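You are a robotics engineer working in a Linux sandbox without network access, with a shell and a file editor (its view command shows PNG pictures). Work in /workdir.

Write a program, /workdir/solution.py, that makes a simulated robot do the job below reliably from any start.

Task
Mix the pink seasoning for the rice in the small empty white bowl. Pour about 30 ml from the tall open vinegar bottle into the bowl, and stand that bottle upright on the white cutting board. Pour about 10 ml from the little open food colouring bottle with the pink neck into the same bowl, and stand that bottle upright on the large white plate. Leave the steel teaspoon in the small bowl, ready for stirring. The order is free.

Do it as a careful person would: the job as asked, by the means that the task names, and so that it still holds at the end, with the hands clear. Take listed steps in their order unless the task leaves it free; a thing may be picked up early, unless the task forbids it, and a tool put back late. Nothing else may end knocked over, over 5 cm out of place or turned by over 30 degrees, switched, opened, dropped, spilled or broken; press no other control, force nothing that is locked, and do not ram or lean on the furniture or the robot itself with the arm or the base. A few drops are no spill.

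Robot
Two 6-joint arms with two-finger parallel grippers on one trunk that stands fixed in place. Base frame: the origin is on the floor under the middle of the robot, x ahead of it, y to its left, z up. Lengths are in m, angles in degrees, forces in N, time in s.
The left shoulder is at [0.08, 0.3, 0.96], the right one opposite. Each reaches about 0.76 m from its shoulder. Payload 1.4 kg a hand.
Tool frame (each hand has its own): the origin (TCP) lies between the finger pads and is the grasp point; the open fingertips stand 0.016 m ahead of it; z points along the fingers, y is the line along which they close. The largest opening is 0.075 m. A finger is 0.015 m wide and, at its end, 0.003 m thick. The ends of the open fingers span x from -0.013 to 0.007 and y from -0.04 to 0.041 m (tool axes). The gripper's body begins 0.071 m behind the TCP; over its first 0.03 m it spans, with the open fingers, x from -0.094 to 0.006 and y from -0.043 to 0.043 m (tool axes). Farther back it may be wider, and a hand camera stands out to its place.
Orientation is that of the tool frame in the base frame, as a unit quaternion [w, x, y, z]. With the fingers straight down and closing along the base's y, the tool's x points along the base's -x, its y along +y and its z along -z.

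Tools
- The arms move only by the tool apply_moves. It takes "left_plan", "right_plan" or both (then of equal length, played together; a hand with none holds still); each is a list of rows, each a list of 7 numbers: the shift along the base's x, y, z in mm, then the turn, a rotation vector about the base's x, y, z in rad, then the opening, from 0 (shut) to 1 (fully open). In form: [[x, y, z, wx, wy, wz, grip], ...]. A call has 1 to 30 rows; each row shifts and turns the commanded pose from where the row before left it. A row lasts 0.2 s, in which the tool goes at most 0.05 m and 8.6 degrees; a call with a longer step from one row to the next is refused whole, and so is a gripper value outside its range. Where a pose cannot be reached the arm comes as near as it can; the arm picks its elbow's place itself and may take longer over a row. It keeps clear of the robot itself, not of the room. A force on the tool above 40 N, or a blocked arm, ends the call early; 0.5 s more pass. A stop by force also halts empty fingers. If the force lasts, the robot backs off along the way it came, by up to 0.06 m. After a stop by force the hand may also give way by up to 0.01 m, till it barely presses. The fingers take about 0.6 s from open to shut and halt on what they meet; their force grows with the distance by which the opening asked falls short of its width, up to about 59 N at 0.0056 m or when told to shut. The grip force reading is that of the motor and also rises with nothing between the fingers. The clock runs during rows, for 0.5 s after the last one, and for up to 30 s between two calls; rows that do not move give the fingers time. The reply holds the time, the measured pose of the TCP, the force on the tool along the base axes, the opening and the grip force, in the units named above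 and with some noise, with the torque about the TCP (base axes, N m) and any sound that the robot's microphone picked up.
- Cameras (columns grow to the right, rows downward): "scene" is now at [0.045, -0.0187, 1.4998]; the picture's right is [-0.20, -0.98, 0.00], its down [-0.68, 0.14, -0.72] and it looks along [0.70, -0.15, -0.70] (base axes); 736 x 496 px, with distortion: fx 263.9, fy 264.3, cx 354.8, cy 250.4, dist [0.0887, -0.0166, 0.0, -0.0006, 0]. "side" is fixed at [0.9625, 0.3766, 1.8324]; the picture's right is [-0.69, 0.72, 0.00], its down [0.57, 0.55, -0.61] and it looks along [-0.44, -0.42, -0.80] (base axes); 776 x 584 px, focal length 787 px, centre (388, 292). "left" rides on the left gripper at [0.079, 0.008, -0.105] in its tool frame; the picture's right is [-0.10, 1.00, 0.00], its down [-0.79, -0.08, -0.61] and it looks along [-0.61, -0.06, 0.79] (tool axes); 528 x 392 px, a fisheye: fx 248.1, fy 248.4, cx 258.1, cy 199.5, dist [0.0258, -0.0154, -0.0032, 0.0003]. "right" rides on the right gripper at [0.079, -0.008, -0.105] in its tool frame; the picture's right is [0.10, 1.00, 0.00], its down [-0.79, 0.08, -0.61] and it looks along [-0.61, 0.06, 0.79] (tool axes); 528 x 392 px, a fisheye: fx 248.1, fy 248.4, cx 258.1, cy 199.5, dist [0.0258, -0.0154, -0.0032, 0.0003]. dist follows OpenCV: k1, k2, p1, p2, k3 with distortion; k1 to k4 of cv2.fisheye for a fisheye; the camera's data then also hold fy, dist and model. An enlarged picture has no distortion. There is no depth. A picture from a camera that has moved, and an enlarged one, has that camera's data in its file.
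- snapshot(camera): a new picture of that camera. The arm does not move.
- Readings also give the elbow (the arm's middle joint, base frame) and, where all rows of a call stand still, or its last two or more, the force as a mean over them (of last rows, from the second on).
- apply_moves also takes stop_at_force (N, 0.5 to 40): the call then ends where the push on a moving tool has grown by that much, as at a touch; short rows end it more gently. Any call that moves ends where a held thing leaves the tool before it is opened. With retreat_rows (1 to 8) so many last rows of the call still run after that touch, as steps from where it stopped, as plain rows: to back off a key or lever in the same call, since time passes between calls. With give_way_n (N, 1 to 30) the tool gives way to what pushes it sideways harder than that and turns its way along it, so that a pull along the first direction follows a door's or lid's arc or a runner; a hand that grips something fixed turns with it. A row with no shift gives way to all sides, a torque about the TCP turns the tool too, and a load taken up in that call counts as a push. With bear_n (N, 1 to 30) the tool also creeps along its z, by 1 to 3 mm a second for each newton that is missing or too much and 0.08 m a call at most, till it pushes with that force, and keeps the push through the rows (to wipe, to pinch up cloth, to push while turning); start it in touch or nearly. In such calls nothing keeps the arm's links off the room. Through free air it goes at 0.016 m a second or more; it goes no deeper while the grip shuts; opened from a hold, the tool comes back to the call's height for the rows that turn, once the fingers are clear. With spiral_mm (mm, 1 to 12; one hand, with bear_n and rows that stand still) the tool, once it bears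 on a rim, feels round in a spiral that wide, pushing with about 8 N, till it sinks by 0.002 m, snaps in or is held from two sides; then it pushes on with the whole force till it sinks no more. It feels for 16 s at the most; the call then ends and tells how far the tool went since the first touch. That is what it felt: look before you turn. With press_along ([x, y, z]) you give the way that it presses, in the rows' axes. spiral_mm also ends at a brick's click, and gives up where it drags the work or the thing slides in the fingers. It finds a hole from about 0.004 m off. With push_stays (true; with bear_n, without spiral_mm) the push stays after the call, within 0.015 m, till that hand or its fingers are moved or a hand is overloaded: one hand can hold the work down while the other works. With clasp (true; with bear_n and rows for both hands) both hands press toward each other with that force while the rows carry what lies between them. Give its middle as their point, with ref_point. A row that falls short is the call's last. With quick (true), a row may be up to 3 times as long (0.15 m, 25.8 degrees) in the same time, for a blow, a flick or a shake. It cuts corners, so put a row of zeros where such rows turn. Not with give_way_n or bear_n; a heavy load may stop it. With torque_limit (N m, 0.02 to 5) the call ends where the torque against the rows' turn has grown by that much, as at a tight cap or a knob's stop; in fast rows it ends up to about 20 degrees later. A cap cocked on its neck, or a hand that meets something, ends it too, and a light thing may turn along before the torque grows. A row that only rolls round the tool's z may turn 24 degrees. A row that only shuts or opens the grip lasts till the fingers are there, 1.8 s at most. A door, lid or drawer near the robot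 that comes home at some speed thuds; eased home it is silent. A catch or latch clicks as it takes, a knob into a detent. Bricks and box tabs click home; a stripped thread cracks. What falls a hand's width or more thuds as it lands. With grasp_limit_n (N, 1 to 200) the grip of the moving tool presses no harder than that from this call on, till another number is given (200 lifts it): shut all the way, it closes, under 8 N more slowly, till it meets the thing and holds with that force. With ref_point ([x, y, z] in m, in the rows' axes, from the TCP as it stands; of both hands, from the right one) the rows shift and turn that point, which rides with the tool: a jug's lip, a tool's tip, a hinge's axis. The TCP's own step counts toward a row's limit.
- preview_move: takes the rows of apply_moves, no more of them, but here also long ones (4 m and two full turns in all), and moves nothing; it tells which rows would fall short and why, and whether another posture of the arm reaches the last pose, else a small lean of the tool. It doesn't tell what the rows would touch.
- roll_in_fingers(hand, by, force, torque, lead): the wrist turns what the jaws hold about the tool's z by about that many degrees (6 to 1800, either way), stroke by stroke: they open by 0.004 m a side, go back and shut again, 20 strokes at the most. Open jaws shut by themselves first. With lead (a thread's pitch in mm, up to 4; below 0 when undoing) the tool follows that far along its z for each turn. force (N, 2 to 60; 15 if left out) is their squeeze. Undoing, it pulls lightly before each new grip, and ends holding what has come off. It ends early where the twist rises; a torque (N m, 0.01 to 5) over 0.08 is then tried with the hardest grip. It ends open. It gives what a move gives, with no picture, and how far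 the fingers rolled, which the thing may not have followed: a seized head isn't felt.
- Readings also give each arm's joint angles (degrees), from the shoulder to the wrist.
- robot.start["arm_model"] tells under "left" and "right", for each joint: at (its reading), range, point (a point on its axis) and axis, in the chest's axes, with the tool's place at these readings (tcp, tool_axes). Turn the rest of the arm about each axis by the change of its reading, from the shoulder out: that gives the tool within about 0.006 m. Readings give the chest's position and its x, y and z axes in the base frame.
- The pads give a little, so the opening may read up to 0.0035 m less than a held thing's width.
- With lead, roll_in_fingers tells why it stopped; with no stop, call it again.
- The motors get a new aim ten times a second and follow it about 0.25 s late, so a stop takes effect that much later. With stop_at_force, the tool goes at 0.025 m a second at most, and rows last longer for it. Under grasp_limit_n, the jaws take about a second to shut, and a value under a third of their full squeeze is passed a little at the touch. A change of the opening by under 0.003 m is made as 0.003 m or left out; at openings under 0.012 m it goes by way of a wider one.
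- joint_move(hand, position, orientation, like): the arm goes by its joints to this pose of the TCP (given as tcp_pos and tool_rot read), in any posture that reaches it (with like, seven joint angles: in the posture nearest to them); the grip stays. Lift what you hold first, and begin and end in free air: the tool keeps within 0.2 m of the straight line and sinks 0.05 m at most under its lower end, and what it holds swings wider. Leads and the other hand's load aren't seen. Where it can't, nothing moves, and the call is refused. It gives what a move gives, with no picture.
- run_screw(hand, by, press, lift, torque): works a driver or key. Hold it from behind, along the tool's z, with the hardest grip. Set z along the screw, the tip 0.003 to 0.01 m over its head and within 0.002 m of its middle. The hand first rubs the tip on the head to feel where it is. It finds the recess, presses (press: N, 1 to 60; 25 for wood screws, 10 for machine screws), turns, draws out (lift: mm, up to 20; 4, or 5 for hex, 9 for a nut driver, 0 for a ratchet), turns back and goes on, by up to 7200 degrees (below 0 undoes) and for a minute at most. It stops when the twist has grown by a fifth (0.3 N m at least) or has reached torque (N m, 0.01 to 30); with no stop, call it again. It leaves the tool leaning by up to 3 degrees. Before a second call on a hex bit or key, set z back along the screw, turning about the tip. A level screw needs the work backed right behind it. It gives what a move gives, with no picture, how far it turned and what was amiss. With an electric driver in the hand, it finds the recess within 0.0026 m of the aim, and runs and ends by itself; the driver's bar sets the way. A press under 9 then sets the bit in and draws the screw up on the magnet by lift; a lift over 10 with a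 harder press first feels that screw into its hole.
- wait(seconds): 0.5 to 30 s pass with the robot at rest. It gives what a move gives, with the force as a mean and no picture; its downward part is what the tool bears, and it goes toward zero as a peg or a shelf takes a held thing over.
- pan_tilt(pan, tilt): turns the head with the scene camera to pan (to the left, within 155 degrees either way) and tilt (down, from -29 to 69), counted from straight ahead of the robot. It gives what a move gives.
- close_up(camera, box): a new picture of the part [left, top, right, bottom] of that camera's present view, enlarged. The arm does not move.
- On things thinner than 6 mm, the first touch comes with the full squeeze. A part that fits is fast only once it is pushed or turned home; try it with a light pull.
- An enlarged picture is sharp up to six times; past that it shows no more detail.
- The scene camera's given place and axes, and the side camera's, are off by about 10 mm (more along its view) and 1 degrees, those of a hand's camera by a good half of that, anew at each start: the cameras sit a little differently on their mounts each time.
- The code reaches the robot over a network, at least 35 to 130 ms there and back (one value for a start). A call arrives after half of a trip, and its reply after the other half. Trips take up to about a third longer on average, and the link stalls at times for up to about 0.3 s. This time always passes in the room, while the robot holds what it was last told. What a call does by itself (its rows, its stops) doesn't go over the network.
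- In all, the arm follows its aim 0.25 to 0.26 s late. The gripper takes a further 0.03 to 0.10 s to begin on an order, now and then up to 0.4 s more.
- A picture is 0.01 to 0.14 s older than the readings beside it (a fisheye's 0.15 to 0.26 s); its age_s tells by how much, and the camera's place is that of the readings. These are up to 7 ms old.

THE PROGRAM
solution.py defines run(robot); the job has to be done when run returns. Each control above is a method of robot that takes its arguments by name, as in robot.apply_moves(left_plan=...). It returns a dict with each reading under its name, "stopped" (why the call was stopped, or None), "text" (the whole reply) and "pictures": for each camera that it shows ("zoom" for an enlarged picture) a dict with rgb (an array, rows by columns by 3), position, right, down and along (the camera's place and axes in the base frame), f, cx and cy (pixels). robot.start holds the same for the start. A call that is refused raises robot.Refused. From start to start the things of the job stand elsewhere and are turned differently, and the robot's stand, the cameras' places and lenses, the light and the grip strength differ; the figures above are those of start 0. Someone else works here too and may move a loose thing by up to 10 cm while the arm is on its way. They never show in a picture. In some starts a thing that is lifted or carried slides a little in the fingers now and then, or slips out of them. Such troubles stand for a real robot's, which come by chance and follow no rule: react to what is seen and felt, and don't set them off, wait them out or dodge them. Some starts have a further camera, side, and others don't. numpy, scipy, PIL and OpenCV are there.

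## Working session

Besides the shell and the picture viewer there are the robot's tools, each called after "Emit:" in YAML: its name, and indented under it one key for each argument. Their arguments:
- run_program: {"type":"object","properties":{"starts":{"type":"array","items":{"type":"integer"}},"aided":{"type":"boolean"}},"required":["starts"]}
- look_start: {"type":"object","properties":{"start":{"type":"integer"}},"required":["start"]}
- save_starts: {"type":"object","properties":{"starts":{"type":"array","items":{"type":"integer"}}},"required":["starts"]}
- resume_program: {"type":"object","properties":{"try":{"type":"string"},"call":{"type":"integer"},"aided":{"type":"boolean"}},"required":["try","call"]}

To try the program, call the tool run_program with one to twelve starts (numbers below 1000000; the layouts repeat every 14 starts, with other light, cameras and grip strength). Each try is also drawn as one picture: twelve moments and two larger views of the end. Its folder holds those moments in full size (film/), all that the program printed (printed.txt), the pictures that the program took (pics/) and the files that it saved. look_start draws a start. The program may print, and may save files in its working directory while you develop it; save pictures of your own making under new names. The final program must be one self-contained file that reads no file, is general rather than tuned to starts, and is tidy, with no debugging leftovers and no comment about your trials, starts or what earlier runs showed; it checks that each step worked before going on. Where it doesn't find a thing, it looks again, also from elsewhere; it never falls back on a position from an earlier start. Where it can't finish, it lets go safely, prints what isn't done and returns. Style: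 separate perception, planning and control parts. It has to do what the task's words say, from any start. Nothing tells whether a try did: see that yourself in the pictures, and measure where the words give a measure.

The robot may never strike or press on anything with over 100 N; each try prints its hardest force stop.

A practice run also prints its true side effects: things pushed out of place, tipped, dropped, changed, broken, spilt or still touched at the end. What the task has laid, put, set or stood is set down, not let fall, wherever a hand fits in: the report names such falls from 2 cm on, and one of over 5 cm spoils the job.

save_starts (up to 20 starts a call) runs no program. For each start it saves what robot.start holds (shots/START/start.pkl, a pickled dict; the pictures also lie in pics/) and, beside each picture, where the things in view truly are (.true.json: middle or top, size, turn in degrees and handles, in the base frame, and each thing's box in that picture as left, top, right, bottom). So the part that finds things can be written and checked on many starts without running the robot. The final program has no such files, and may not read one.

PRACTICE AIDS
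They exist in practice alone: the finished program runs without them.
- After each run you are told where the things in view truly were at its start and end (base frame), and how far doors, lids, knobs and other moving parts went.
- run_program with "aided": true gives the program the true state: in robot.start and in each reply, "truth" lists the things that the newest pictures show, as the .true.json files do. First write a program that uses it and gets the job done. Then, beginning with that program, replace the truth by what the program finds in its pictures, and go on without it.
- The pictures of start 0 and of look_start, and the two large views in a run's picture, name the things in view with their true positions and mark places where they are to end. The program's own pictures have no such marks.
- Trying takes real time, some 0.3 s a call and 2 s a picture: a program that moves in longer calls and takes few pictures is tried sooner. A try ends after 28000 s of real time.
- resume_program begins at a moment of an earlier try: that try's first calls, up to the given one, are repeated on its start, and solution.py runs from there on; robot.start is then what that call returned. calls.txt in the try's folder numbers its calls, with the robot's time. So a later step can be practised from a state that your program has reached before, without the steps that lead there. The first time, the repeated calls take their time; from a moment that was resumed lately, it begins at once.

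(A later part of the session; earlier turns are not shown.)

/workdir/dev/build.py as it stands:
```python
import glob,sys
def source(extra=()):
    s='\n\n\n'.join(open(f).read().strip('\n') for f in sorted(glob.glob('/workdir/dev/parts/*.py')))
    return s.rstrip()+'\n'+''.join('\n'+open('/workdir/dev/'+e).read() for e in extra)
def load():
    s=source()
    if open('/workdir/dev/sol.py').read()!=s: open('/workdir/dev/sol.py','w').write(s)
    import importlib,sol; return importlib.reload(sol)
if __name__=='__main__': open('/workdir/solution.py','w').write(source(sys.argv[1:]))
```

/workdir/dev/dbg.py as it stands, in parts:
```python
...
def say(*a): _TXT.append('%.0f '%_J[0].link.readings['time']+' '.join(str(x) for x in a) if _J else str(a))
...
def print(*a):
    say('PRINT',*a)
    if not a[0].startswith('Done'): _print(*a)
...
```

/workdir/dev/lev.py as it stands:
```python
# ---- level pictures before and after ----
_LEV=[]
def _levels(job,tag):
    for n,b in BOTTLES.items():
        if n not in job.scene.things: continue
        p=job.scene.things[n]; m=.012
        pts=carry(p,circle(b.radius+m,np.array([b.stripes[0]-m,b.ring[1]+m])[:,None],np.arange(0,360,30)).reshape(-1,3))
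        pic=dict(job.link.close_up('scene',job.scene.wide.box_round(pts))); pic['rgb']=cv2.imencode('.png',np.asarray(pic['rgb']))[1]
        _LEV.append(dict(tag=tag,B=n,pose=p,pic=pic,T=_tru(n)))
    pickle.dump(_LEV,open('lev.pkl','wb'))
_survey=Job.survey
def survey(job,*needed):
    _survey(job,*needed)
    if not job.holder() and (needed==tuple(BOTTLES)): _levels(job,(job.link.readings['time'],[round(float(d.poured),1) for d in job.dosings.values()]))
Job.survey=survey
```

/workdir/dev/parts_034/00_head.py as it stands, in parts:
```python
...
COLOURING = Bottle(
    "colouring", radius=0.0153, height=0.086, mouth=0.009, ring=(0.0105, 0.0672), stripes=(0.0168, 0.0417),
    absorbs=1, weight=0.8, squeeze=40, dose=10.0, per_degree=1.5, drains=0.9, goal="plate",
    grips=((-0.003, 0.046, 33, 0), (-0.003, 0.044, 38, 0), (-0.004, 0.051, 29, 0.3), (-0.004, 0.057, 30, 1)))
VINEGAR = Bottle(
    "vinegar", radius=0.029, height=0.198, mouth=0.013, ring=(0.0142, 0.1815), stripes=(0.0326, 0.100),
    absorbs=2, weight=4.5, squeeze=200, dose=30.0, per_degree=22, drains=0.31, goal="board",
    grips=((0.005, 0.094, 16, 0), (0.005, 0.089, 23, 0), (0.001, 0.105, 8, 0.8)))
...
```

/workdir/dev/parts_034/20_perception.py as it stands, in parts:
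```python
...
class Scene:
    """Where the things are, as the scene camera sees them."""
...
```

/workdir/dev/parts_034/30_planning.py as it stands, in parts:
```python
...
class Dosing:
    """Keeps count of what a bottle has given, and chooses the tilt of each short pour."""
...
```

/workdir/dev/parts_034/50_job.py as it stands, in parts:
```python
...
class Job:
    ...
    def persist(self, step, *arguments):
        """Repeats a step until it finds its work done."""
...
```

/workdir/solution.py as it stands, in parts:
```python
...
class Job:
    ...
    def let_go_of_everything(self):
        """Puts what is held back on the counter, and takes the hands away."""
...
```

View /workdir/view/a.png

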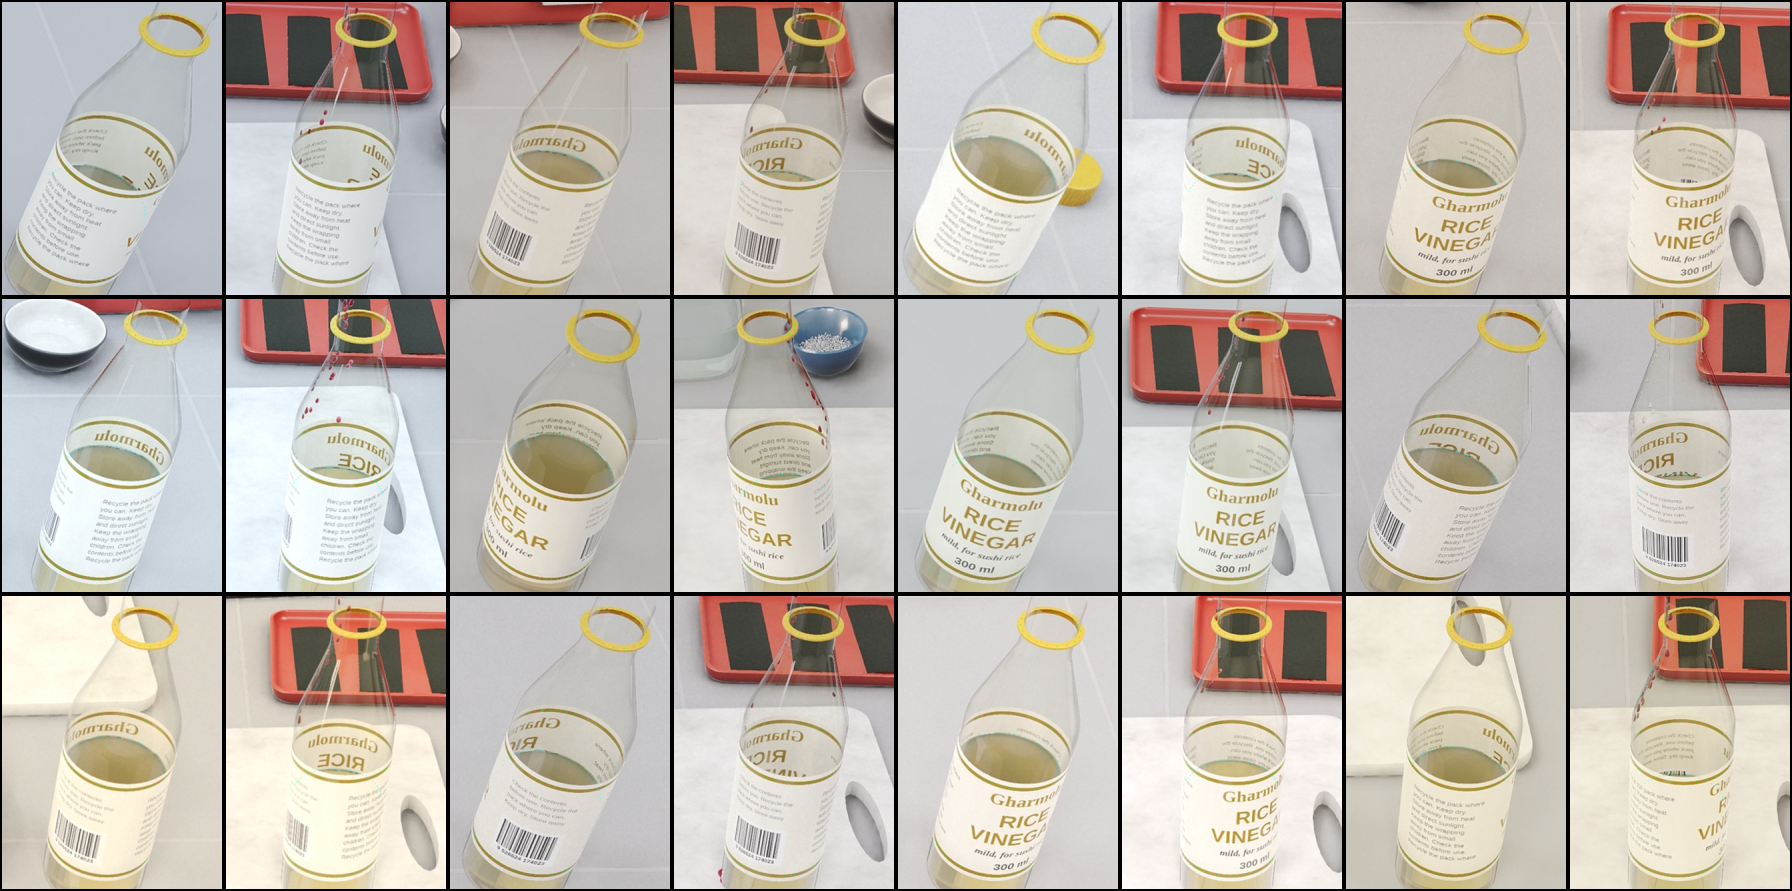

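```bash
cd /workdir/dev; cat dbg.py | head -80; cat > exp4.py <<'E'
Dosing.near_enough=Dosing.on_target
_put0=Job.put
def _put(job,arm,taker=None):
    return _put0(job,arm,taker or (arm if arm.load.name=='vinegar' else None))
Job.put=_put
_og=Scene.on_goal
Scene.on_goal=lambda s,b: True if b is VINEGAR else _og(s,b)
def run(robot):
    g=np.random.default_rng(int(np.asarray(robot.start['pictures']['scene']['rgb']).sum()))
    job=Job(robot); job.persist(job.get_ready)
    for b,first,more,n in ((COLOURING,g.uniform(8.8,10),.3,2),(VINEGAR,g.uniform(21,27),3,3)):
        d=job.dosings[b.name]
        for k in range(n):
            object.__setattr__(b,'dose',float(first if k==0 else (d.poured+more)/.93)); d.closed=False
            job.persist(job.serve,b); print(b.name,round(d.poured,1))
E
python3 build.py dbg.py lev.py exp4.py
```

```text
# ---- debugging layer ----
import pickle, io, sys as _sys, traceback
NAMES={'vinegar':'rice vinegar bottle','colouring':'food colouring bottle','bowl':'small rice bowl','spoon':'teaspoon'}
_LOG=[]; _TXT=[]; _T={}; _J=[]
def say(*a): _TXT.append('%.0f '%_J[0].link.readings['time']+' '.join(str(x) for x in a) if _J else str(a))
def _tru(n):
    t=_T.get(NAMES.get(n)); return t and (t['centre'],t['tilt'])
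_call=Link.call
def call(s,name,**a):
    r=_call(s,name,**a)
    for t in r.get('truth',[]): _T[t['name']+('_top' if 'top' in t else '')]=t
    if 'out of reach' in r.get('text',''): say('REACH',r['text'].split('out of reach')[1][:130].replace(chr(10),' '))
    if r.get('stopped'): say('STOPPED',r['stopped'])
    if r.get('pictures') and name in('snapshot','close_up'):
        f=_sys._getframe(1); st=[]
        while f and len(st)<6: st.append(f.f_code.co_name); f=f.f_back
        p=dict(list(r['pictures'].values())[0]); p['rgb']=cv2.imencode('.png',np.asarray(p['rgb']))[1]
        _LOG.append(dict(name=name,stack=st,args=a,state={k:v for k,v in s.readings.items() if k not in('pictures','text','arm_model','truth')},T=dict(_T),pic=p,n=_N[0]))
    _N[0]+=1
    return r
_N=[0]; Link.call=call
def _wrap(owner,name,show):
    f=getattr(owner,name) if owner else globals()[name]
    def g(*a,**k):
        r=f(*a,**k)
        try:
            o=show(r,*a,**k)
            if o is not None: say(f'[{_N[0]} p{len(_LOG)-1}]',name,o)
        except Exception as e: say('dbg',name,repr(e))
        return r
    g.__name__=name
    if owner: setattr(owner,name,g)
    else: globals()[name]=g
def _d(a,b):
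    m,w=step_between(np.eye(4),inv(a)@b); return f'{(m*1000).round(0)} {np.degrees(w).round(1)}'
def _fb(r,view,bottle,expected,held):
    _LOG[-1].update(mount=view.pose,expected=expected,held=held,B=bottle.name,res=r); g=shift(z=bottle.stripes[1])
    return f'{bottle.name[:3]} {held} {r[0]:.2f} {_d(expected@g,r[1]@g)} {_tru(bottle.name)}'
_wrap(None,'find_bottle',_fb)
def _fs(r,view,area,hidden,turns=None):
    _LOG[-1].update(pose=view.pose,res=r); return f'{r[0]:.2f} {place(r[1]@shift(.07)).round(3)} {heading(r[1][:3,0]):.0f} {_tru("spoon")}'
_wrap(None,'find_spoon',_fs)
def _pv(r,view,bowl): _LOG[-1].update(bowl=bowl,res=r); return f'{r}'
_wrap(None,'pool_volume',_pv)
_wrap(None,'refit_outline',lambda r,v,n,p,free=False:f'{n} {r[0]:.2f} {_d(p,r[1])}')
_wrap(Planner,'spoon_lookouts',lambda r,p,l,c:f'{[place(x@l.hold).round(3) for x in r]}')
_wrap(None,'pool_covered',lambda r,*a:f'{r:.2f}')
_wrap(None,'camera_mount',lambda r,v,w,n:r is not None and _d(n,r))
_wrap(None,'plan_errand',lambda r,*a,**k:f'{r.hand} {r.cost:.2f} {r.pours} {place(inv(r.load.hold)).round(3)}')
_wrap(Scene,'update',lambda r,s,v,names,*a:f'unseen {r} '+' '.join(f'{n[:3]}{place(s.things[n])[:2].round(3)}' for n in names if n in s.things))
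_wrap(Scene,'agree',lambda r,s,h,n,p:f'{h} {(place(s.offsets[h])*1000).round(0)} rise {_J[0].arms[h].rise*1000:.0f} skew {_d(np.eye(4),_J[0].arms[h].skew)}')
_wrap(Arm,'lower_to_touch',lambda r,a,g:f'{r} {((place(a.pose())-place(g))*1000).round(0)}')
_wrap(Planner,'pour',lambda r,*a:f'{r[0]:.2f} toward {r[1].toward} twist {r[1].twist} above {r[1].above} aside {r[1].aside}' if _sys._getframe(2).f_code.co_name=='dose' else None)
_wrap(Planner,'take_spoon',lambda r,p:f'{p.hand} {r[0]:.2f} {r[1] and (place(inv(r[1].hold)).round(3),r[1].opening)}')
_wrap(Job,'check_hold',lambda r,*a:f'{r} secure {a[1].load.secure} {place(inv(a[1].load.hold)).round(3)} {tilt(a[1].load.hold)-90:.1f}' if r or not a[1].load.secure else None)
for _n in('pick','put','take_spoon','lay_spoon'): _wrap(Job,_n,lambda r,j,*a,**k:f"w {[round(x.width(),4) for x in j.arms.values()]}")
_PUL=[]
def _trim(r,a):
    _PUL.append(tilt(a.pose()@a.load.hold)); return f"tilt aim {tilt(a.aim@a.load.hold):.2f} read {_PUL[-1]:.2f} err {((place(a.pose())-place(a.aim))*1000).round(0)} F {a.link.readings[a.hand+'_force']}"
_wrap(Arm,'trim',_trim)
_DOS={}
def _adv(r,d,h,g):
    _DOS.setdefault(d.bottle.name[:3],[]).append(f'{_PUL[-1]:.1f}:{d.poured:.1f}' if abs(d.poured)>.6 else '.')
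    return f'{d.poured:.1f} next {d.angles[h]:.2f}'
_wrap(Dosing,'advance',_adv)
_res=Arm.go_on_from_here
def resume(a):
    say('RESUME','aim-pose',_d(a.aim,a.pose()),'aimq',joints_for(a.hand,a.aim)[0].round(0),a.link.readings[a.hand+'_joint angles'],'w',a.width(),a.weight,place(a.pose()).round(3)); _res(a)
Arm.go_on_from_here=resume
_print=print
def print(*a):
    say('PRINT',*a)
    if not a[0].startswith('Done'): _print(*a)
def run(robot):
    np.set_printoptions(precision=4,suppress=True)
    for t in robot.start.get('truth',[]): _T[t['name']+('_top' if 'top' in t else '')]=t
    j=Job(robot); _J.append(j)
    try: j.run()
    except Exception: say(traceback.format_exc()); raise
    finally:
```

```bash
cd /workdir/dev; tail -5 dbg.py; df -h /workdir | tail -1; cat > exp4.py <<'E'
Dosing.near_enough=Dosing.on_target
_put0=Job.put
def _put(job,arm,taker=None):
    return _put0(job,arm,taker or (arm if arm.load.name=='vinegar' else None))
Job.put=_put
_og=Scene.on_goal
Scene.on_goal=lambda s,b: True if b is VINEGAR else _og(s,b)
def _rounds(job):
    g=np.random.default_rng(int(abs(job.link.readings['left_tcp_pos'][0]*1e4+job.link.readings['right_tcp_pos'][2]*1e6)))
    try:
        job.persist(job.get_ready)
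        for b,first,more,n in ((COLOURING,g.uniform(8.8,10),.3,2),(VINEGAR,g.uniform(21,27),3,3)):
            d=job.dosings[b.name]
            for k in range(n):
                object.__setattr__(b,'dose',float(first if k==0 else (d.poured+more)/.93)); d.closed=False
                job.persist(job.serve,b); say('ROUND',b.name,round(d.poured,1))
    except Exception as e: print(repr(e)); job.let_go_of_everything()
Job.run=_rounds
E
python3 build.py dbg.py lev.py exp4.py; python3 -c "import ast;ast.parse(open('/workdir/solution.py').read())"
```

```text
    try: j.run()
    except Exception: say(traceback.format_exc()); raise
    finally:
        for k,v in _DOS.items(): _print(k,*v,f'= {[d.poured for n,d in j.dosings.items() if n[:3]==k][0]:.1f}')
        open('dbg.txt','w').write('\n'.join(_TXT)+'\n'); pickle.dump(_LOG,open('log.pkl','wb'))
/dev/vda        252G   15G   67G  18% /
```

Emit:
run_program:
  starts: [200,201,202,203,204,205,206,207,208,209,210,211]
  aided: true

```text
start 200: the program ran to its end; ended at 881 s after 549 calls; force stops 0; side effects: none; picture: runs/038_start200/film.png
truly, at the start (base frame, m): rice vinegar bottle middle [0.692, -0.32, 0.999], turned 90.0 degrees; small rice bowl middle [0.57, -0.035, 0.93], turned 4.0 degrees; board top [0.815, -0.02, 0.911], turned -88.0 degrees; food colouring bottle middle [0.425, 0.054, 0.943], turned 75.0 degrees; serving plate top [0.487, 0.273, 0.906], turned -20.0 degrees; teaspoon middle [0.507, -0.195, 0.907], turned -1.0 degrees; serving plate middle [0.487, 0.273, 0.91], turned -20.0 degrees; vinegar cap middle [0.55, -0.4, 0.908], turned -90.0 degrees; right unit drawer middle [0.627, -0.3, 0.78], slid to 0.0 (shut 0.0, open 0.475); colouring cap middle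 [0.65, 0.33, 0.908], turned -90.0 degrees; right middle cupboard door middle [0.429, 0.176, 0.51], turned to 0.0 degrees (shut 0.0, open 108.0)
truly, at the end (base frame, m): rice vinegar bottle middle [0.428, 0.108, 0.999], turned 149.0 degrees; small rice bowl middle [0.57, -0.035, 0.93], turned 4.0 degrees; board top [0.815, -0.02, 0.911], turned -88.0 degrees; food colouring bottle middle [0.492, 0.271, 0.949], turned 88.0 degrees; serving plate top [0.487, 0.273, 0.906], turned -20.0 degrees; teaspoon middle [0.507, -0.195, 0.907], turned -1.0 degrees
truly, parts that move: right unit drawer slides from 0 (shut) to 475 (open) mm: 0 at the start, 0 to 0 on the way, 0 at the end; right middle cupboard door turns from 0 (shut) to 108 (open) degrees: 0 at the start, 0 to 0 on the way, 0 at the end; lunch box catch turns from 0 (shut) to 100 (open) degrees: 0 at the start, 0 to 0 on the way, 0 at the end; lunch box lid turns from 0 (shut) to 105 (open) degrees: -0 at the start, -0 to -0 on the way, -0 at the end
Trying again: the right arm has stopped in row 7 (right hand): the held thing left the tool; the commanded pose is now the measured one
col . . 85.8:4.1 87.4:4.4 85.1:4.5 86.1:5.0 88.7:9.0 89.1:9.2 87.1:9.3 87.6:9.3 88.6:9.8 = 9.7
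vin . . 82.3:-0.9 84.2:-0.7 . 86.0:5.1 87.0:11.9 87.1:18.5 87.2:26.5 84.2:25.7 84.5:25.3 85.2:25.3 86.1:25.9 86.3:26.1 86.8:26.5 87.4:26.7 87.6:26.1 87.7:25.7 88.1:28.5 88.6:35.1 83.8:35.5 84.6:35.7 85.6:34.5 85.9:34.7 86.6:34.8 87.4:35.2 88.2:35.1 88.4:35.4 88.9:43.4 = 43.5

start 201: the program ran to its end; ended at 1291 s after 837 calls; force stops 0; side effects: none; picture: runs/038_start201/film.png
truly, at the start (base frame, m): rice vinegar bottle middle [0.44, -0.271, 0.999], turned 11.0 degrees; small rice bowl middle [0.537, -0.008, 0.93], turned -87.0 degrees; board top [0.765, 0.03, 0.911], turned -88.0 degrees; food colouring bottle middle [0.579, 0.129, 0.943], turned 61.0 degrees; serving plate top [0.52, 0.27, 0.906], turned -90.0 degrees; teaspoon middle [0.393, -0.082, 0.907], turned -143.0 degrees; vinegar cap middle [0.5, -0.35, 0.908], turned -90.0 degrees; serving plate middle [0.52, 0.27, 0.91], turned -90.0 degrees; colouring cap middle [0.6, 0.38, 0.908], turned -90.0 degrees; right unit drawer middle [0.577, -0.25, 0.78], slid to 0.0 (shut 0.0, open 0.475); right middle cupboard door middle [0.379, 0.226, 0.51], turned to 0.0 degrees (shut 0.0, open 108.0)
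truly, at the end (base frame, m): rice vinegar bottle middle [0.583, -0.198, 0.999], turned -34.0 degrees; small rice bowl middle [0.537, -0.008, 0.93], turned -87.0 degrees; board top [0.765, 0.03, 0.911], turned -88.0 degrees; food colouring bottle middle [0.523, 0.268, 0.949], turned 115.0 degrees; serving plate top [0.52, 0.27, 0.906], turned -90.0 degrees; teaspoon middle [0.393, -0.082, 0.907], turned -143.0 degrees
truly, parts that move: right unit drawer slides from 0 (shut) to 475 (open) mm: 0 at the start, 0 to 0 on the way, 0 at the end; right middle cupboard door turns from 0 (shut) to 108 (open) degrees: 0 at the start, 0 to 0 on the way, 0 at the end; lunch box catch turns from 0 (shut) to 100 (open) degrees: 0 at the start, 0 to 0 on the way, 0 at the end; lunch box lid turns from 0 (shut) to 105 (open) degrees: -0 at the start, -0 to -0 on the way, -0 at the end
Trying again: the right arm has stopped in row 5 (right hand): the held thing left the tool; the commanded pose is now the measured one
col . . 85.3:3.6 87.2:4.3 89.2:8.9 86.2:8.8 86.9:8.9 87.8:8.8 88.5:8.8 89.6:8.8 90.3:8.8 90.5:9.0 = 9.1
vin . . . . . 86.0:1.8 87.2:1.8 88.0:9.7 88.5:18.4 87.8:19.2 88.2:18.3 88.9:27.0 83.5:26.3 83.4:26.9 83.5:27.7 80.5:26.3 80.5:27.3 80.9:27.1 81.6:27.7 82.4:26.9 82.9:26.9 83.2:26.9 83.9:26.9 84.5:27.4 84.8:25.9 84.7:25.0 85.2:26.2 85.0:27.1 84.6:27.7 85.4:25.8 86.1:25.0 86.7:30.0 82.5:30.1 80.6:30.6 81.4:30.1 82.0:30.6 82.4:30.1 83.2:29.2 83.6:28.7 84.4:29.5 84.9:29.4 85.6:29.3 85.9:29.9 86.3:30.2 87.0:30.6 88.1:29.9 87.7:32.3 88.2:32.6 88.5:37.4 = 36.8

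start 202: the program ran to its end; ended at 1436 s after 926 calls; force stops 0; side effects: none; picture: runs/038_start202/film.png
truly, at the start (base frame, m): rice vinegar bottle middle [0.582, -0.207, 0.999], turned -82.0 degrees; small rice bowl middle [0.521, -0.063, 0.93], turned 21.0 degrees; board top [0.765, 0.03, 0.911], turned -88.0 degrees; food colouring bottle middle [0.563, 0.077, 0.943], turned -152.0 degrees; serving plate top [0.428, 0.366, 0.906], turned 75.0 degrees; teaspoon middle [0.385, 0.074, 0.907], turned 97.0 degrees; vinegar cap middle [0.5, -0.35, 0.908], turned -90.0 degrees; serving plate middle [0.428, 0.366, 0.91], turned 75.0 degrees; right unit drawer middle [0.577, -0.25, 0.78], slid to 0.0 (shut 0.0, open 0.475); colouring cap middle [0.6, 0.38, 0.908], turned -90.0 degrees
truly, at the end (base frame, m): rice vinegar bottle middle [0.591, -0.2, 0.999], turned -87.0 degrees; small rice bowl middle [0.521, -0.063, 0.93], turned 21.0 degrees; board top [0.765, 0.03, 0.911], turned -88.0 degrees; food colouring bottle middle [0.43, 0.365, 0.949], turned -96.0 degrees; serving plate top [0.428, 0.366, 0.906], turned 75.0 degrees; teaspoon middle [0.385, 0.074, 0.907], turned 97.0 degrees; serving plate middle [0.428, 0.366, 0.91], turned 75.0 degrees; vinegar cap middle [0.5, -0.35, 0.908], turned -90.0 degrees
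truly, parts that move: right unit drawer slides from 0 (shut) to 475 (open) mm: 0 at the start, 0 to 0 on the way, 0 at the end; lunch box catch turns from 0 (shut) to 100 (open) degrees: 0 at the start, 0 to 0 on the way, 0 at the end; lunch box lid turns from 0 (shut) to 105 (open) degrees: -0 at the start, -0 to -0 on the way, -0 at the end
col . . . 87.8:4.0 89.7:7.5 89.8:7.6 90.8:9.2 87.8:9.4 89.0:9.4 89.5:9.5 81.5:9.3 82.3:9.3 83.4:9.4 83.4:9.3 84.2:9.3 85.1:9.4 86.2:9.3 87.0:9.4 87.1:9.4 88.0:9.4 89.3:9.8 = 9.7
vin 80.4:-0.8 81.5:-0.6 82.2:-0.6 83.4:0.9 84.1:5.5 85.0:12.0 85.4:16.3 85.3:18.1 85.5:23.8 81.3:23.3 81.4:24.3 81.4:23.7 82.1:24.0 82.4:23.9 83.0:22.8 83.6:23.8 84.2:23.8 83.6:23.5 84.1:23.5 84.9:23.4 85.1:24.5 85.8:29.2 81.4:30.1 81.8:30.7 82.6:30.7 83.3:30.2 83.9:30.5 83.7:30.8 84.3:30.4 84.4:29.8 85.0:30.6 85.9:36.8 = 37.0

start 203: the program ran to its end; ended at 898 s after 565 calls; force stops 0; side effects: none; picture: runs/038_start203/film.png
truly, at the start (base frame, m): rice vinegar bottle middle [0.687, -0.268, 0.999], turned 53.0 degrees; small rice bowl middle [0.563, -0.138, 0.93], turned 70.0 degrees; board top [0.815, -0.02, 0.911], turned -88.0 degrees; food colouring bottle middle [0.648, 0.002, 0.943], turned -78.0 degrees; serving plate top [0.488, 0.258, 0.906], turned 174.0 degrees; teaspoon middle [0.414, -0.032, 0.907], turned -98.0 degrees; serving plate middle [0.488, 0.258, 0.91], turned 174.0 degrees; vinegar cap middle [0.55, -0.4, 0.908], turned -90.0 degrees; right unit drawer middle [0.627, -0.3, 0.78], slid to 0.0 (shut 0.0, open 0.475); colouring cap middle [0.65, 0.33, 0.908], turned -90.0 degrees; right middle cupboard door middle [0.429, 0.176, 0.51], turned to 0.0 degrees (shut 0.0, open 108.0)
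truly, at the end (base frame, m): rice vinegar bottle middle [0.442, 0.106, 0.999], turned 78.0 degrees; small rice bowl middle [0.563, -0.138, 0.93], turned 70.0 degrees; board top [0.815, -0.02, 0.911], turned -88.0 degrees; food colouring bottle middle [0.493, 0.26, 0.949], turned -113.0 degrees; serving plate top [0.488, 0.258, 0.906], turned 174.0 degrees; teaspoon middle [0.414, -0.032, 0.907], turned -98.0 degrees; vinegar cap middle [0.55, -0.4, 0.908], turned -90.0 degrees
truly, parts that move: right unit drawer slides from 0 (shut) to 475 (open) mm: 0 at the start, 0 to 0 on the way, 0 at the end; right middle cupboard door turns from 0 (shut) to 108 (open) degrees: 0 at the start, 0 to 0 on the way, 0 at the end; lunch box catch turns from 0 (shut) to 100 (open) degrees: 0 at the start, 0 to 0 on the way, 0 at the end; lunch box lid turns from 0 (shut) to 105 (open) degrees: -0 at the start, -0 to -0 on the way, -0 at the end
col . . . . 90.2:4.0 92.2:8.7 92.8:9.3 89.7:9.6 = 9.6
vin . . . . . . . . . 91.3:5.7 91.2:11.8 91.9:19.1 91.9:26.8 88.5:27.0 89.1:27.2 89.7:27.5 90.3:26.9 90.7:27.3 91.3:27.2 91.7:27.2 92.7:27.4 93.3:28.3 93.6:31.8 90.0:30.0 90.7:30.5 91.3:31.3 92.1:31.6 92.7:31.1 92.8:31.1 93.6:31.7 94.4:37.3 = 37.1

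start 204: the program ran to its end; ended at 1017 s after 660 calls; force stops 0; side effects: none; picture: runs/038_start204/film.png
truly, at the start (base frame, m): rice vinegar bottle middle [0.44, -0.178, 0.999], turned -157.0 degrees; small rice bowl middle [0.524, -0.049, 0.93], turned 66.0 degrees; board top [0.765, 0.03, 0.911], turned -88.0 degrees; food colouring bottle middle [0.584, 0.116, 0.943], turned 26.0 degrees; serving plate top [0.468, 0.379, 0.906], turned -95.0 degrees; teaspoon middle [0.41, -0.05, 0.907], turned -90.0 degrees; vinegar cap middle [0.5, -0.35, 0.908], turned -90.0 degrees; serving plate middle [0.468, 0.379, 0.91], turned -95.0 degrees; right unit drawer middle [0.577, -0.25, 0.78], slid to 0.0 (shut 0.0, open 0.475); colouring cap middle [0.6, 0.38, 0.908], turned -90.0 degrees; right middle cupboard door middle [0.379, 0.226, 0.51], turned to 0.0 degrees (shut 0.0, open 108.0)
truly, at the end (base frame, m): rice vinegar bottle middle [0.582, 0.132, 0.999], turned -123.0 degrees; small rice bowl middle [0.524, -0.049, 0.93], turned 66.0 degrees; board top [0.765, 0.03, 0.911], turned -88.0 degrees; food colouring bottle middle [0.474, 0.381, 0.949], turned 6.0 degrees; serving plate top [0.468, 0.379, 0.906], turned -95.0 degrees; teaspoon middle [0.41, -0.05, 0.907], turned -90.0 degrees; serving plate middle [0.468, 0.379, 0.91], turned -95.0 degrees
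truly, parts that move: right unit drawer slides from 0 (shut) to 475 (open) mm: 0 at the start, 0 to 0 on the way, 0 at the end; right middle cupboard door turns from 0 (shut) to 108 (open) degrees: 0 at the start, 0 to 0 on the way, 0 at the end
col . . . 87.9:4.5 89.9:9.3 86.3:9.4 86.2:9.4 86.5:9.4 86.9:9.4 87.5:9.5 88.1:9.5 82.0:9.5 80.5:9.4 81.4:9.5 82.5:9.5 83.1:9.4 84.1:9.4 84.8:9.4 85.9:9.4 86.9:9.4 87.6:9.5 88.6:9.5 89.6:9.5 90.3:9.9 = 9.6
vin . . . . . . 85.7:1.8 86.6:8.4 86.3:8.4 87.2:10.8 87.4:16.8 87.7:24.9 84.6:24.8 85.1:25.4 85.7:25.5 86.1:25.4 85.8:25.4 86.5:26.6 86.3:26.5 86.9:26.5 87.4:30.3 82.8:29.6 83.6:30.6 84.0:30.2 84.6:30.7 85.3:31.2 86.0:36.8 = 36.3

start 205: the program ran to its end; ended at 825 s after 536 calls; force stops 0; side effects: none; picture: runs/038_start205/film.png
truly, at the start (base frame, m): rice vinegar bottle middle [0.558, -0.1, 0.999], turned 16.0 degrees; small rice bowl middle [0.519, 0.055, 0.93], turned 121.0 degrees; board top [0.765, 0.03, 0.911], turned -88.0 degrees; food colouring bottle middle [0.391, 0.064, 0.943], turned -163.0 degrees; serving plate top [0.52, 0.27, 0.906], turned -90.0 degrees; teaspoon middle [0.418, -0.108, 0.907], turned 81.0 degrees; serving plate middle [0.52, 0.27, 0.91], turned -90.0 degrees; vinegar cap middle [0.5, -0.35, 0.908], turned -90.0 degrees; right unit drawer middle [0.577, -0.25, 0.78], slid to 0.0 (shut 0.0, open 0.475); colouring cap middle [0.6, 0.38, 0.908], turned -90.0 degrees; right middle cupboard door middle [0.379, 0.226, 0.51], turned to 0.0 degrees (shut 0.0, open 108.0)
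truly, at the end (base frame, m): rice vinegar bottle middle [0.56, -0.2, 0.999], turned -16.0 degrees; small rice bowl middle [0.519, 0.055, 0.93], turned 121.0 degrees; board top [0.765, 0.03, 0.911], turned -88.0 degrees; food colouring bottle middle [0.529, 0.269, 0.949], turned -147.0 degrees; serving plate top [0.52, 0.27, 0.906], turned -90.0 degrees; teaspoon middle [0.418, -0.108, 0.907], turned 81.0 degrees
truly, parts that move: right unit drawer slides from 0 (shut) to 475 (open) mm: 0 at the start, 0 to 0 on the way, 0 at the end; right middle cupboard door turns from 0 (shut) to 108 (open) degrees: 0 at the start, 0 to 0 on the way, 0 at the end; lunch box catch turns from 0 (shut) to 100 (open) degrees: 0 at the start, 0 to 0 on the way, 0 at the end
col . . 86.2:3.9 88.2:4.8 90.0:9.4 86.8:9.5 87.7:9.4 89.0:9.4 89.5:9.5 90.5:9.4 91.5:10.0 = 9.9
vin 80.6:-0.6 81.5:-0.8 82.6:-0.8 83.4:-0.9 84.5:-0.6 85.8:1.1 86.4:7.3 87.0:13.9 87.4:18.4 87.1:22.6 83.4:23.5 83.7:22.8 84.3:23.0 84.7:23.1 85.1:23.3 86.0:22.9 86.4:22.9 86.6:23.3 87.1:25.9 80.1:27.1 80.8:27.0 81.7:25.8 81.8:26.1 82.4:26.5 82.9:27.2 83.6:26.8 84.4:25.8 84.7:26.5 85.2:25.8 85.5:26.2 86.2:25.9 86.9:26.8 87.0:28.6 87.3:30.4 = 30.9

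start 206: the program ran to its end; ended at 1009 s after 610 calls; force stops 0; side effects: none; picture: runs/038_start206/film.png
truly, at the start (base frame, m): rice vinegar bottle middle [0.528, -0.256, 0.999], turned -111.0 degrees; small rice bowl middle [0.6, -0.107, 0.93], turned 179.0 degrees; board top [0.815, -0.02, 0.911], turned -88.0 degrees; food colouring bottle middle [0.512, 0.001, 0.943], turned 116.0 degrees; serving plate top [0.464, 0.208, 0.906], turned -1.0 degrees; teaspoon middle [0.441, -0.05, 0.907], turned 101.0 degrees; serving plate middle [0.464, 0.208, 0.91], turned -1.0 degrees; vinegar cap middle [0.55, -0.4, 0.908], turned -90.0 degrees; right unit drawer middle [0.627, -0.3, 0.78], slid to 0.0 (shut 0.0, open 0.475); colouring cap middle [0.65, 0.33, 0.908], turned -90.0 degrees; right middle cupboard door middle [0.429, 0.176, 0.51], turned to 0.0 degrees (shut 0.0, open 108.0)
truly, at the end (base frame, m): rice vinegar bottle middle [0.465, -0.195, 0.999], turned -97.0 degrees; small rice bowl middle [0.6, -0.107, 0.93], turned 179.0 degrees; board top [0.815, -0.02, 0.911], turned -88.0 degrees; food colouring bottle middle [0.468, 0.212, 0.949], turned 154.0 degrees; serving plate top [0.464, 0.208, 0.906], turned -1.0 degrees; teaspoon middle [0.441, -0.05, 0.907], turned 101.0 degrees
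truly, parts that move: right unit drawer slides from 0 (shut) to 475 (open) mm: 0 at the start, 0 to 0 on the way, 0 at the end; right middle cupboard door turns from 0 (shut) to 108 (open) degrees: 0 at the start, 0 to 0 on the way, 0 at the end; lunch box catch turns from 0 (shut) to 100 (open) degrees: 0 at the start, 0 to 0 on the way, 0 at the end
Trying again: the bowl is not seen where it was
col . . . 87.3:3.6 89.3:7.3 89.9:8.4 90.9:8.9 87.2:8.8 87.9:9.0 88.8:8.9 89.8:8.9 90.8:9.0 91.6:9.5 = 9.8
vin . . . . . . 86.3:5.4 86.7:10.5 87.4:17.5 87.5:24.1 80.4:22.8 81.1:23.4 81.3:24.0 81.3:23.4 81.8:24.0 82.2:23.7 82.8:23.1 83.3:23.2 83.5:23.5 84.0:23.7 84.9:23.8 84.6:23.4 84.0:23.3 84.8:23.5 81.3:23.8 82.0:23.5 82.4:22.9 82.8:23.3 83.1:23.6 83.6:23.6 84.1:23.6 85.0:24.4 85.1:23.5 85.7:23.4 85.3:23.6 85.7:24.1 85.9:24.7 86.4:31.1 84.4:31.6 85.2:30.8 85.5:30.7 86.4:31.2 87.2:30.6 88.0:36.0 = 37.0

start 207: the program ran to its end; ended at 1002 s after 672 calls; force stops 0; side effects: none; picture: runs/038_start207/film.png
truly, at the start (base frame, m): rice vinegar bottle middle [0.574, -0.292, 0.999], turned 67.0 degrees; small rice bowl middle [0.528, 0.059, 0.93], turned 39.0 degrees; board top [0.765, 0.08, 0.911], turned -88.0 degrees; food colouring bottle middle [0.383, 0.19, 0.943], turned -17.0 degrees; serving plate top [0.52, 0.32, 0.906], turned -90.0 degrees; teaspoon middle [0.39, 0.041, 0.907], turned 111.0 degrees; vinegar cap middle [0.5, -0.3, 0.908], turned -90.0 degrees; serving plate middle [0.52, 0.32, 0.91], turned -90.0 degrees; right unit drawer middle [0.577, -0.2, 0.78], slid to 0.0 (shut 0.0, open 0.475); colouring cap middle [0.6, 0.43, 0.908], turned -90.0 degrees; right middle cupboard door middle [0.379, 0.276, 0.51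], turned to 0.0 degrees (shut 0.0, open 108.0)
truly, at the end (base frame, m): rice vinegar bottle middle [0.574, -0.292, 0.999], turned 67.0 degrees; small rice bowl middle [0.528, 0.059, 0.93], turned 39.0 degrees; board top [0.765, 0.08, 0.911], turned -88.0 degrees; food colouring bottle middle [0.527, 0.319, 0.949], turned -7.0 degrees; serving plate top [0.52, 0.32, 0.906], turned -90.0 degrees; teaspoon middle [0.39, 0.041, 0.907], turned 111.0 degrees
truly, parts that move: right unit drawer slides from 0 (shut) to 475 (open) mm: 0 at the start, 0 to 0 on the way, 0 at the end; right middle cupboard door turns from 0 (shut) to 108 (open) degrees: 0 at the start, 0 to 0 on the way, 0 at the end
GiveUp('serve did not work')
col . . 85.0:4.4 86.9:5.3 88.4:9.9 85.1:10.0 86.4:9.9 87.0:10.0 88.1:10.0 81.1:10.0 81.7:10.0 81.5:10.1 = 10.1

start 208: the program ran to its end; ended at 996 s after 688 calls; force stops 0; side effects: none; picture: runs/038_start208/film.png
truly, at the start (base frame, m): rice vinegar bottle middle [0.55, -0.15, 0.999], turned 102.0 degrees; small rice bowl middle [0.595, -0.03, 0.93], turned 105.0 degrees; board top [0.815, -0.02, 0.911], turned -88.0 degrees; food colouring bottle middle [0.473, 0.054, 0.943], turned 7.0 degrees; serving plate top [0.487, 0.229, 0.906], turned -104.0 degrees; teaspoon middle [0.409, -0.114, 0.907], turned 89.0 degrees; serving plate middle [0.487, 0.229, 0.91], turned -104.0 degrees; vinegar cap middle [0.55, -0.4, 0.908], turned -90.0 degrees; right unit drawer middle [0.627, -0.3, 0.78], slid to 0.0 (shut 0.0, open 0.475); colouring cap middle [0.65, 0.33, 0.908], turned -90.0 degrees; right middle cupboard door middle [0.429, 0.176, 0.51], turned to 0.0 degrees (shut 0.0, open 108.0)
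truly, at the end (base frame, m): rice vinegar bottle middle [0.55, -0.15, 0.999], turned 102.0 degrees; small rice bowl middle [0.595, -0.03, 0.93], turned 106.0 degrees; board top [0.815, -0.02, 0.911], turned -88.0 degrees; food colouring bottle middle [0.493, 0.225, 0.949], turned 10.0 degrees; serving plate top [0.487, 0.229, 0.906], turned -104.0 degrees; teaspoon middle [0.409, -0.114, 0.907], turned 89.0 degrees
truly, parts that move: right unit drawer slides from 0 (shut) to 475 (open) mm: 0 at the start, 0 to 0 on the way, 0 at the end; right middle cupboard door turns from 0 (shut) to 108 (open) degrees: 0 at the start, 0 to 0 on the way, 0 at the end
GiveUp('serve did not work')
col . 83.7:3.1 85.4:3.9 87.1:7.6 87.9:7.5 88.6:7.5 89.2:10.3 86.1:10.2 81.5:10.3 81.5:10.5 81.5:10.4 = 10.3

start 209: the program ran to its end; ended at 952 s after 589 calls; force stops 0; side effects: none; picture: runs/038_start209/film.png
truly, at the start (base frame, m): rice vinegar bottle middle [0.384, -0.239, 0.999], turned 55.0 degrees; small rice bowl middle [0.527, -0.084, 0.93], turned -21.0 degrees; board top [0.765, 0.03, 0.911], turned -88.0 degrees; food colouring bottle middle [0.574, 0.077, 0.943], turned 134.0 degrees; serving plate top [0.52, 0.27, 0.906], turned -90.0 degrees; teaspoon middle [0.392, -0.083, 0.907], turned 90.0 degrees; vinegar cap middle [0.5, -0.35, 0.908], turned -90.0 degrees; serving plate middle [0.52, 0.27, 0.91], turned -90.0 degrees; colouring cap middle [0.6, 0.38, 0.908], turned -90.0 degrees; right unit drawer middle [0.577, -0.25, 0.78], slid to 0.0 (shut 0.0, open 0.475); right middle cupboard door middle [0.379, 0.226, 0.51], turned to 0.0 degrees (shut 0.0, open 108.0)
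truly, at the end (base frame, m): rice vinegar bottle middle [0.471, 0.067, 0.999], turned 80.0 degrees; small rice bowl middle [0.527, -0.084, 0.93], turned -21.0 degrees; board top [0.765, 0.03, 0.911], turned -88.0 degrees; food colouring bottle middle [0.524, 0.267, 0.949], turned 149.0 degrees; serving plate top [0.52, 0.27, 0.906], turned -90.0 degrees; teaspoon middle [0.392, -0.083, 0.907], turned 90.0 degrees
truly, parts that move: right unit drawer slides from 0 (shut) to 475 (open) mm: 0 at the start, 0 to 0 on the way, 0 at the end; right middle cupboard door turns from 0 (shut) to 108 (open) degrees: 0 at the start, 0 to 0 on the way, 0 at the end
col . . . 87.8:3.1 89.9:4.6 92.1:9.0 92.8:9.9 88.6:10.0 89.6:10.1 90.7:10.0 91.3:10.0 92.4:10.4 = 10.4
vin . . . . . . . . 87.2:7.3 87.5:15.6 87.7:18.9 87.5:23.0 83.3:23.6 83.6:22.9 84.6:22.7 84.9:22.7 85.4:23.6 85.8:23.0 86.2:26.5 81.2:25.3 81.4:25.5 82.0:25.8 82.6:25.1 83.0:25.7 83.3:26.2 83.2:25.8 83.5:25.4 84.4:26.3 84.8:26.2 85.1:26.0 85.9:26.8 81.8:25.6 81.7:24.7 82.6:24.9 83.3:25.8 83.7:25.2 84.2:25.1 84.7:24.9 85.6:27.3 86.2:29.1 86.6:34.3 = 31.2

start 210: the program ran to its end; ended at 899 s after 616 calls; force stops 0; side effects: none; picture: runs/038_start210/film.png
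truly, at the start (base frame, m): rice vinegar bottle middle [0.629, -0.229, 0.999], turned -92.0 degrees; small rice bowl middle [0.502, -0.042, 0.93], turned 126.0 degrees; board top [0.815, -0.02, 0.911], turned -88.0 degrees; food colouring bottle middle [0.62, -0.039, 0.943], turned -17.0 degrees; serving plate top [0.57, 0.22, 0.906], turned -90.0 degrees; teaspoon middle [0.452, -0.214, 0.907], turned -162.0 degrees; vinegar cap middle [0.55, -0.4, 0.908], turned -90.0 degrees; serving plate middle [0.57, 0.22, 0.91], turned -90.0 degrees; right unit drawer middle [0.627, -0.3, 0.78], slid to 0.0 (shut 0.0, open 0.475); colouring cap middle [0.65, 0.33, 0.908], turned -90.0 degrees; right middle cupboard door middle [0.429, 0.176, 0.51], turned to 0.0 degrees (shut 0.0, open 108.0)
truly, at the end (base frame, m): rice vinegar bottle middle [0.629, -0.229, 0.999], turned -92.0 degrees; small rice bowl middle [0.502, -0.042, 0.93], turned 126.0 degrees; board top [0.815, -0.02, 0.911], turned -88.0 degrees; food colouring bottle middle [0.575, 0.219, 0.949], turned -13.0 degrees; serving plate top [0.57, 0.22, 0.906], turned -90.0 degrees; teaspoon middle [0.452, -0.214, 0.907], turned -162.0 degrees; vinegar cap middle [0.55, -0.4, 0.908], turned -90.0 degrees
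truly, parts that move: right unit drawer slides from 0 (shut) to 475 (open) mm: 0 at the start, 0 to 0 on the way, 0 at the end; right middle cupboard door turns from 0 (shut) to 108 (open) degrees: 0 at the start, 0 to 0 on the way, 0 at the end
GiveUp('serve did not work')
col . . 85.5:3.1 87.9:3.9 89.8:8.5 90.6:9.4 = 9.5

start 211: the program ran to its end; ended at 732 s after 461 calls; force stops 0; side effects: none; picture: runs/038_start211/film.png
truly, at the start (base frame, m): rice vinegar bottle middle [0.526, -0.28, 0.999], turned 117.0 degrees; small rice bowl middle [0.552, -0.116, 0.93], turned 173.0 degrees; board top [0.765, -0.07, 0.911], turned -88.0 degrees; food colouring bottle middle [0.42, 0.016, 0.943], turned 169.0 degrees; serving plate top [0.435, 0.205, 0.906], turned 89.0 degrees; teaspoon middle [0.379, -0.257, 0.907], turned 92.0 degrees; serving plate middle [0.435, 0.205, 0.91], turned 89.0 degrees; vinegar cap middle [0.5, -0.45, 0.908], turned -90.0 degrees; right unit drawer middle [0.577, -0.35, 0.78], slid to 0.0 (shut 0.0, open 0.475); colouring cap middle [0.6, 0.28, 0.908], turned -90.0 degrees; left middle cupboard door middle [0.379, 0.574, 0.51], turned to 0.0 degrees (shut 0.0, open 108.0)
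truly, at the end (base frame, m): rice vinegar bottle middle [0.518, 0.076, 0.999], turned 117.0 degrees; small rice bowl middle [0.552, -0.116, 0.93], turned 173.0 degrees; board top [0.765, -0.07, 0.911], turned -88.0 degrees; food colouring bottle middle [0.437, 0.21, 0.949], turned 179.0 degrees; serving plate top [0.435, 0.205, 0.906], turned 89.0 degrees; teaspoon middle [0.379, -0.257, 0.907], turned 92.0 degrees; vinegar cap middle [0.5, -0.45, 0.908], turned -90.0 degrees
truly, parts that move: right unit drawer slides from 0 (shut) to 475 (open) mm: 0 at the start, 0 to 0 on the way, 0 at the end; left middle cupboard door turns from 0 (shut) to 108 (open) degrees: 0 at the start, 0 to 0 on the way, 0 at the end; lunch box catch turns from 0 (shut) to 100 (open) degrees: 0 at the start, 0 to 0 on the way, 0 at the end
col . . 84.7:3.7 87.0:8.4 87.0:9.1 85.2:9.2 86.1:9.2 87.3:9.1 87.7:9.6 = 9.6
vin . . . . . . . 87.5:1.9 . 89.1:5.2 89.9:12.1 89.8:17.2 89.6:17.9 90.2:25.9 87.0:26.1 87.7:25.8 87.5:29.2 87.0:29.0 87.4:29.6 84.5:30.1 85.1:29.5 85.7:29.6 86.4:29.1 87.0:29.7 87.5:29.8 88.0:29.7 88.7:31.3 89.5:36.7 = 37.1
```

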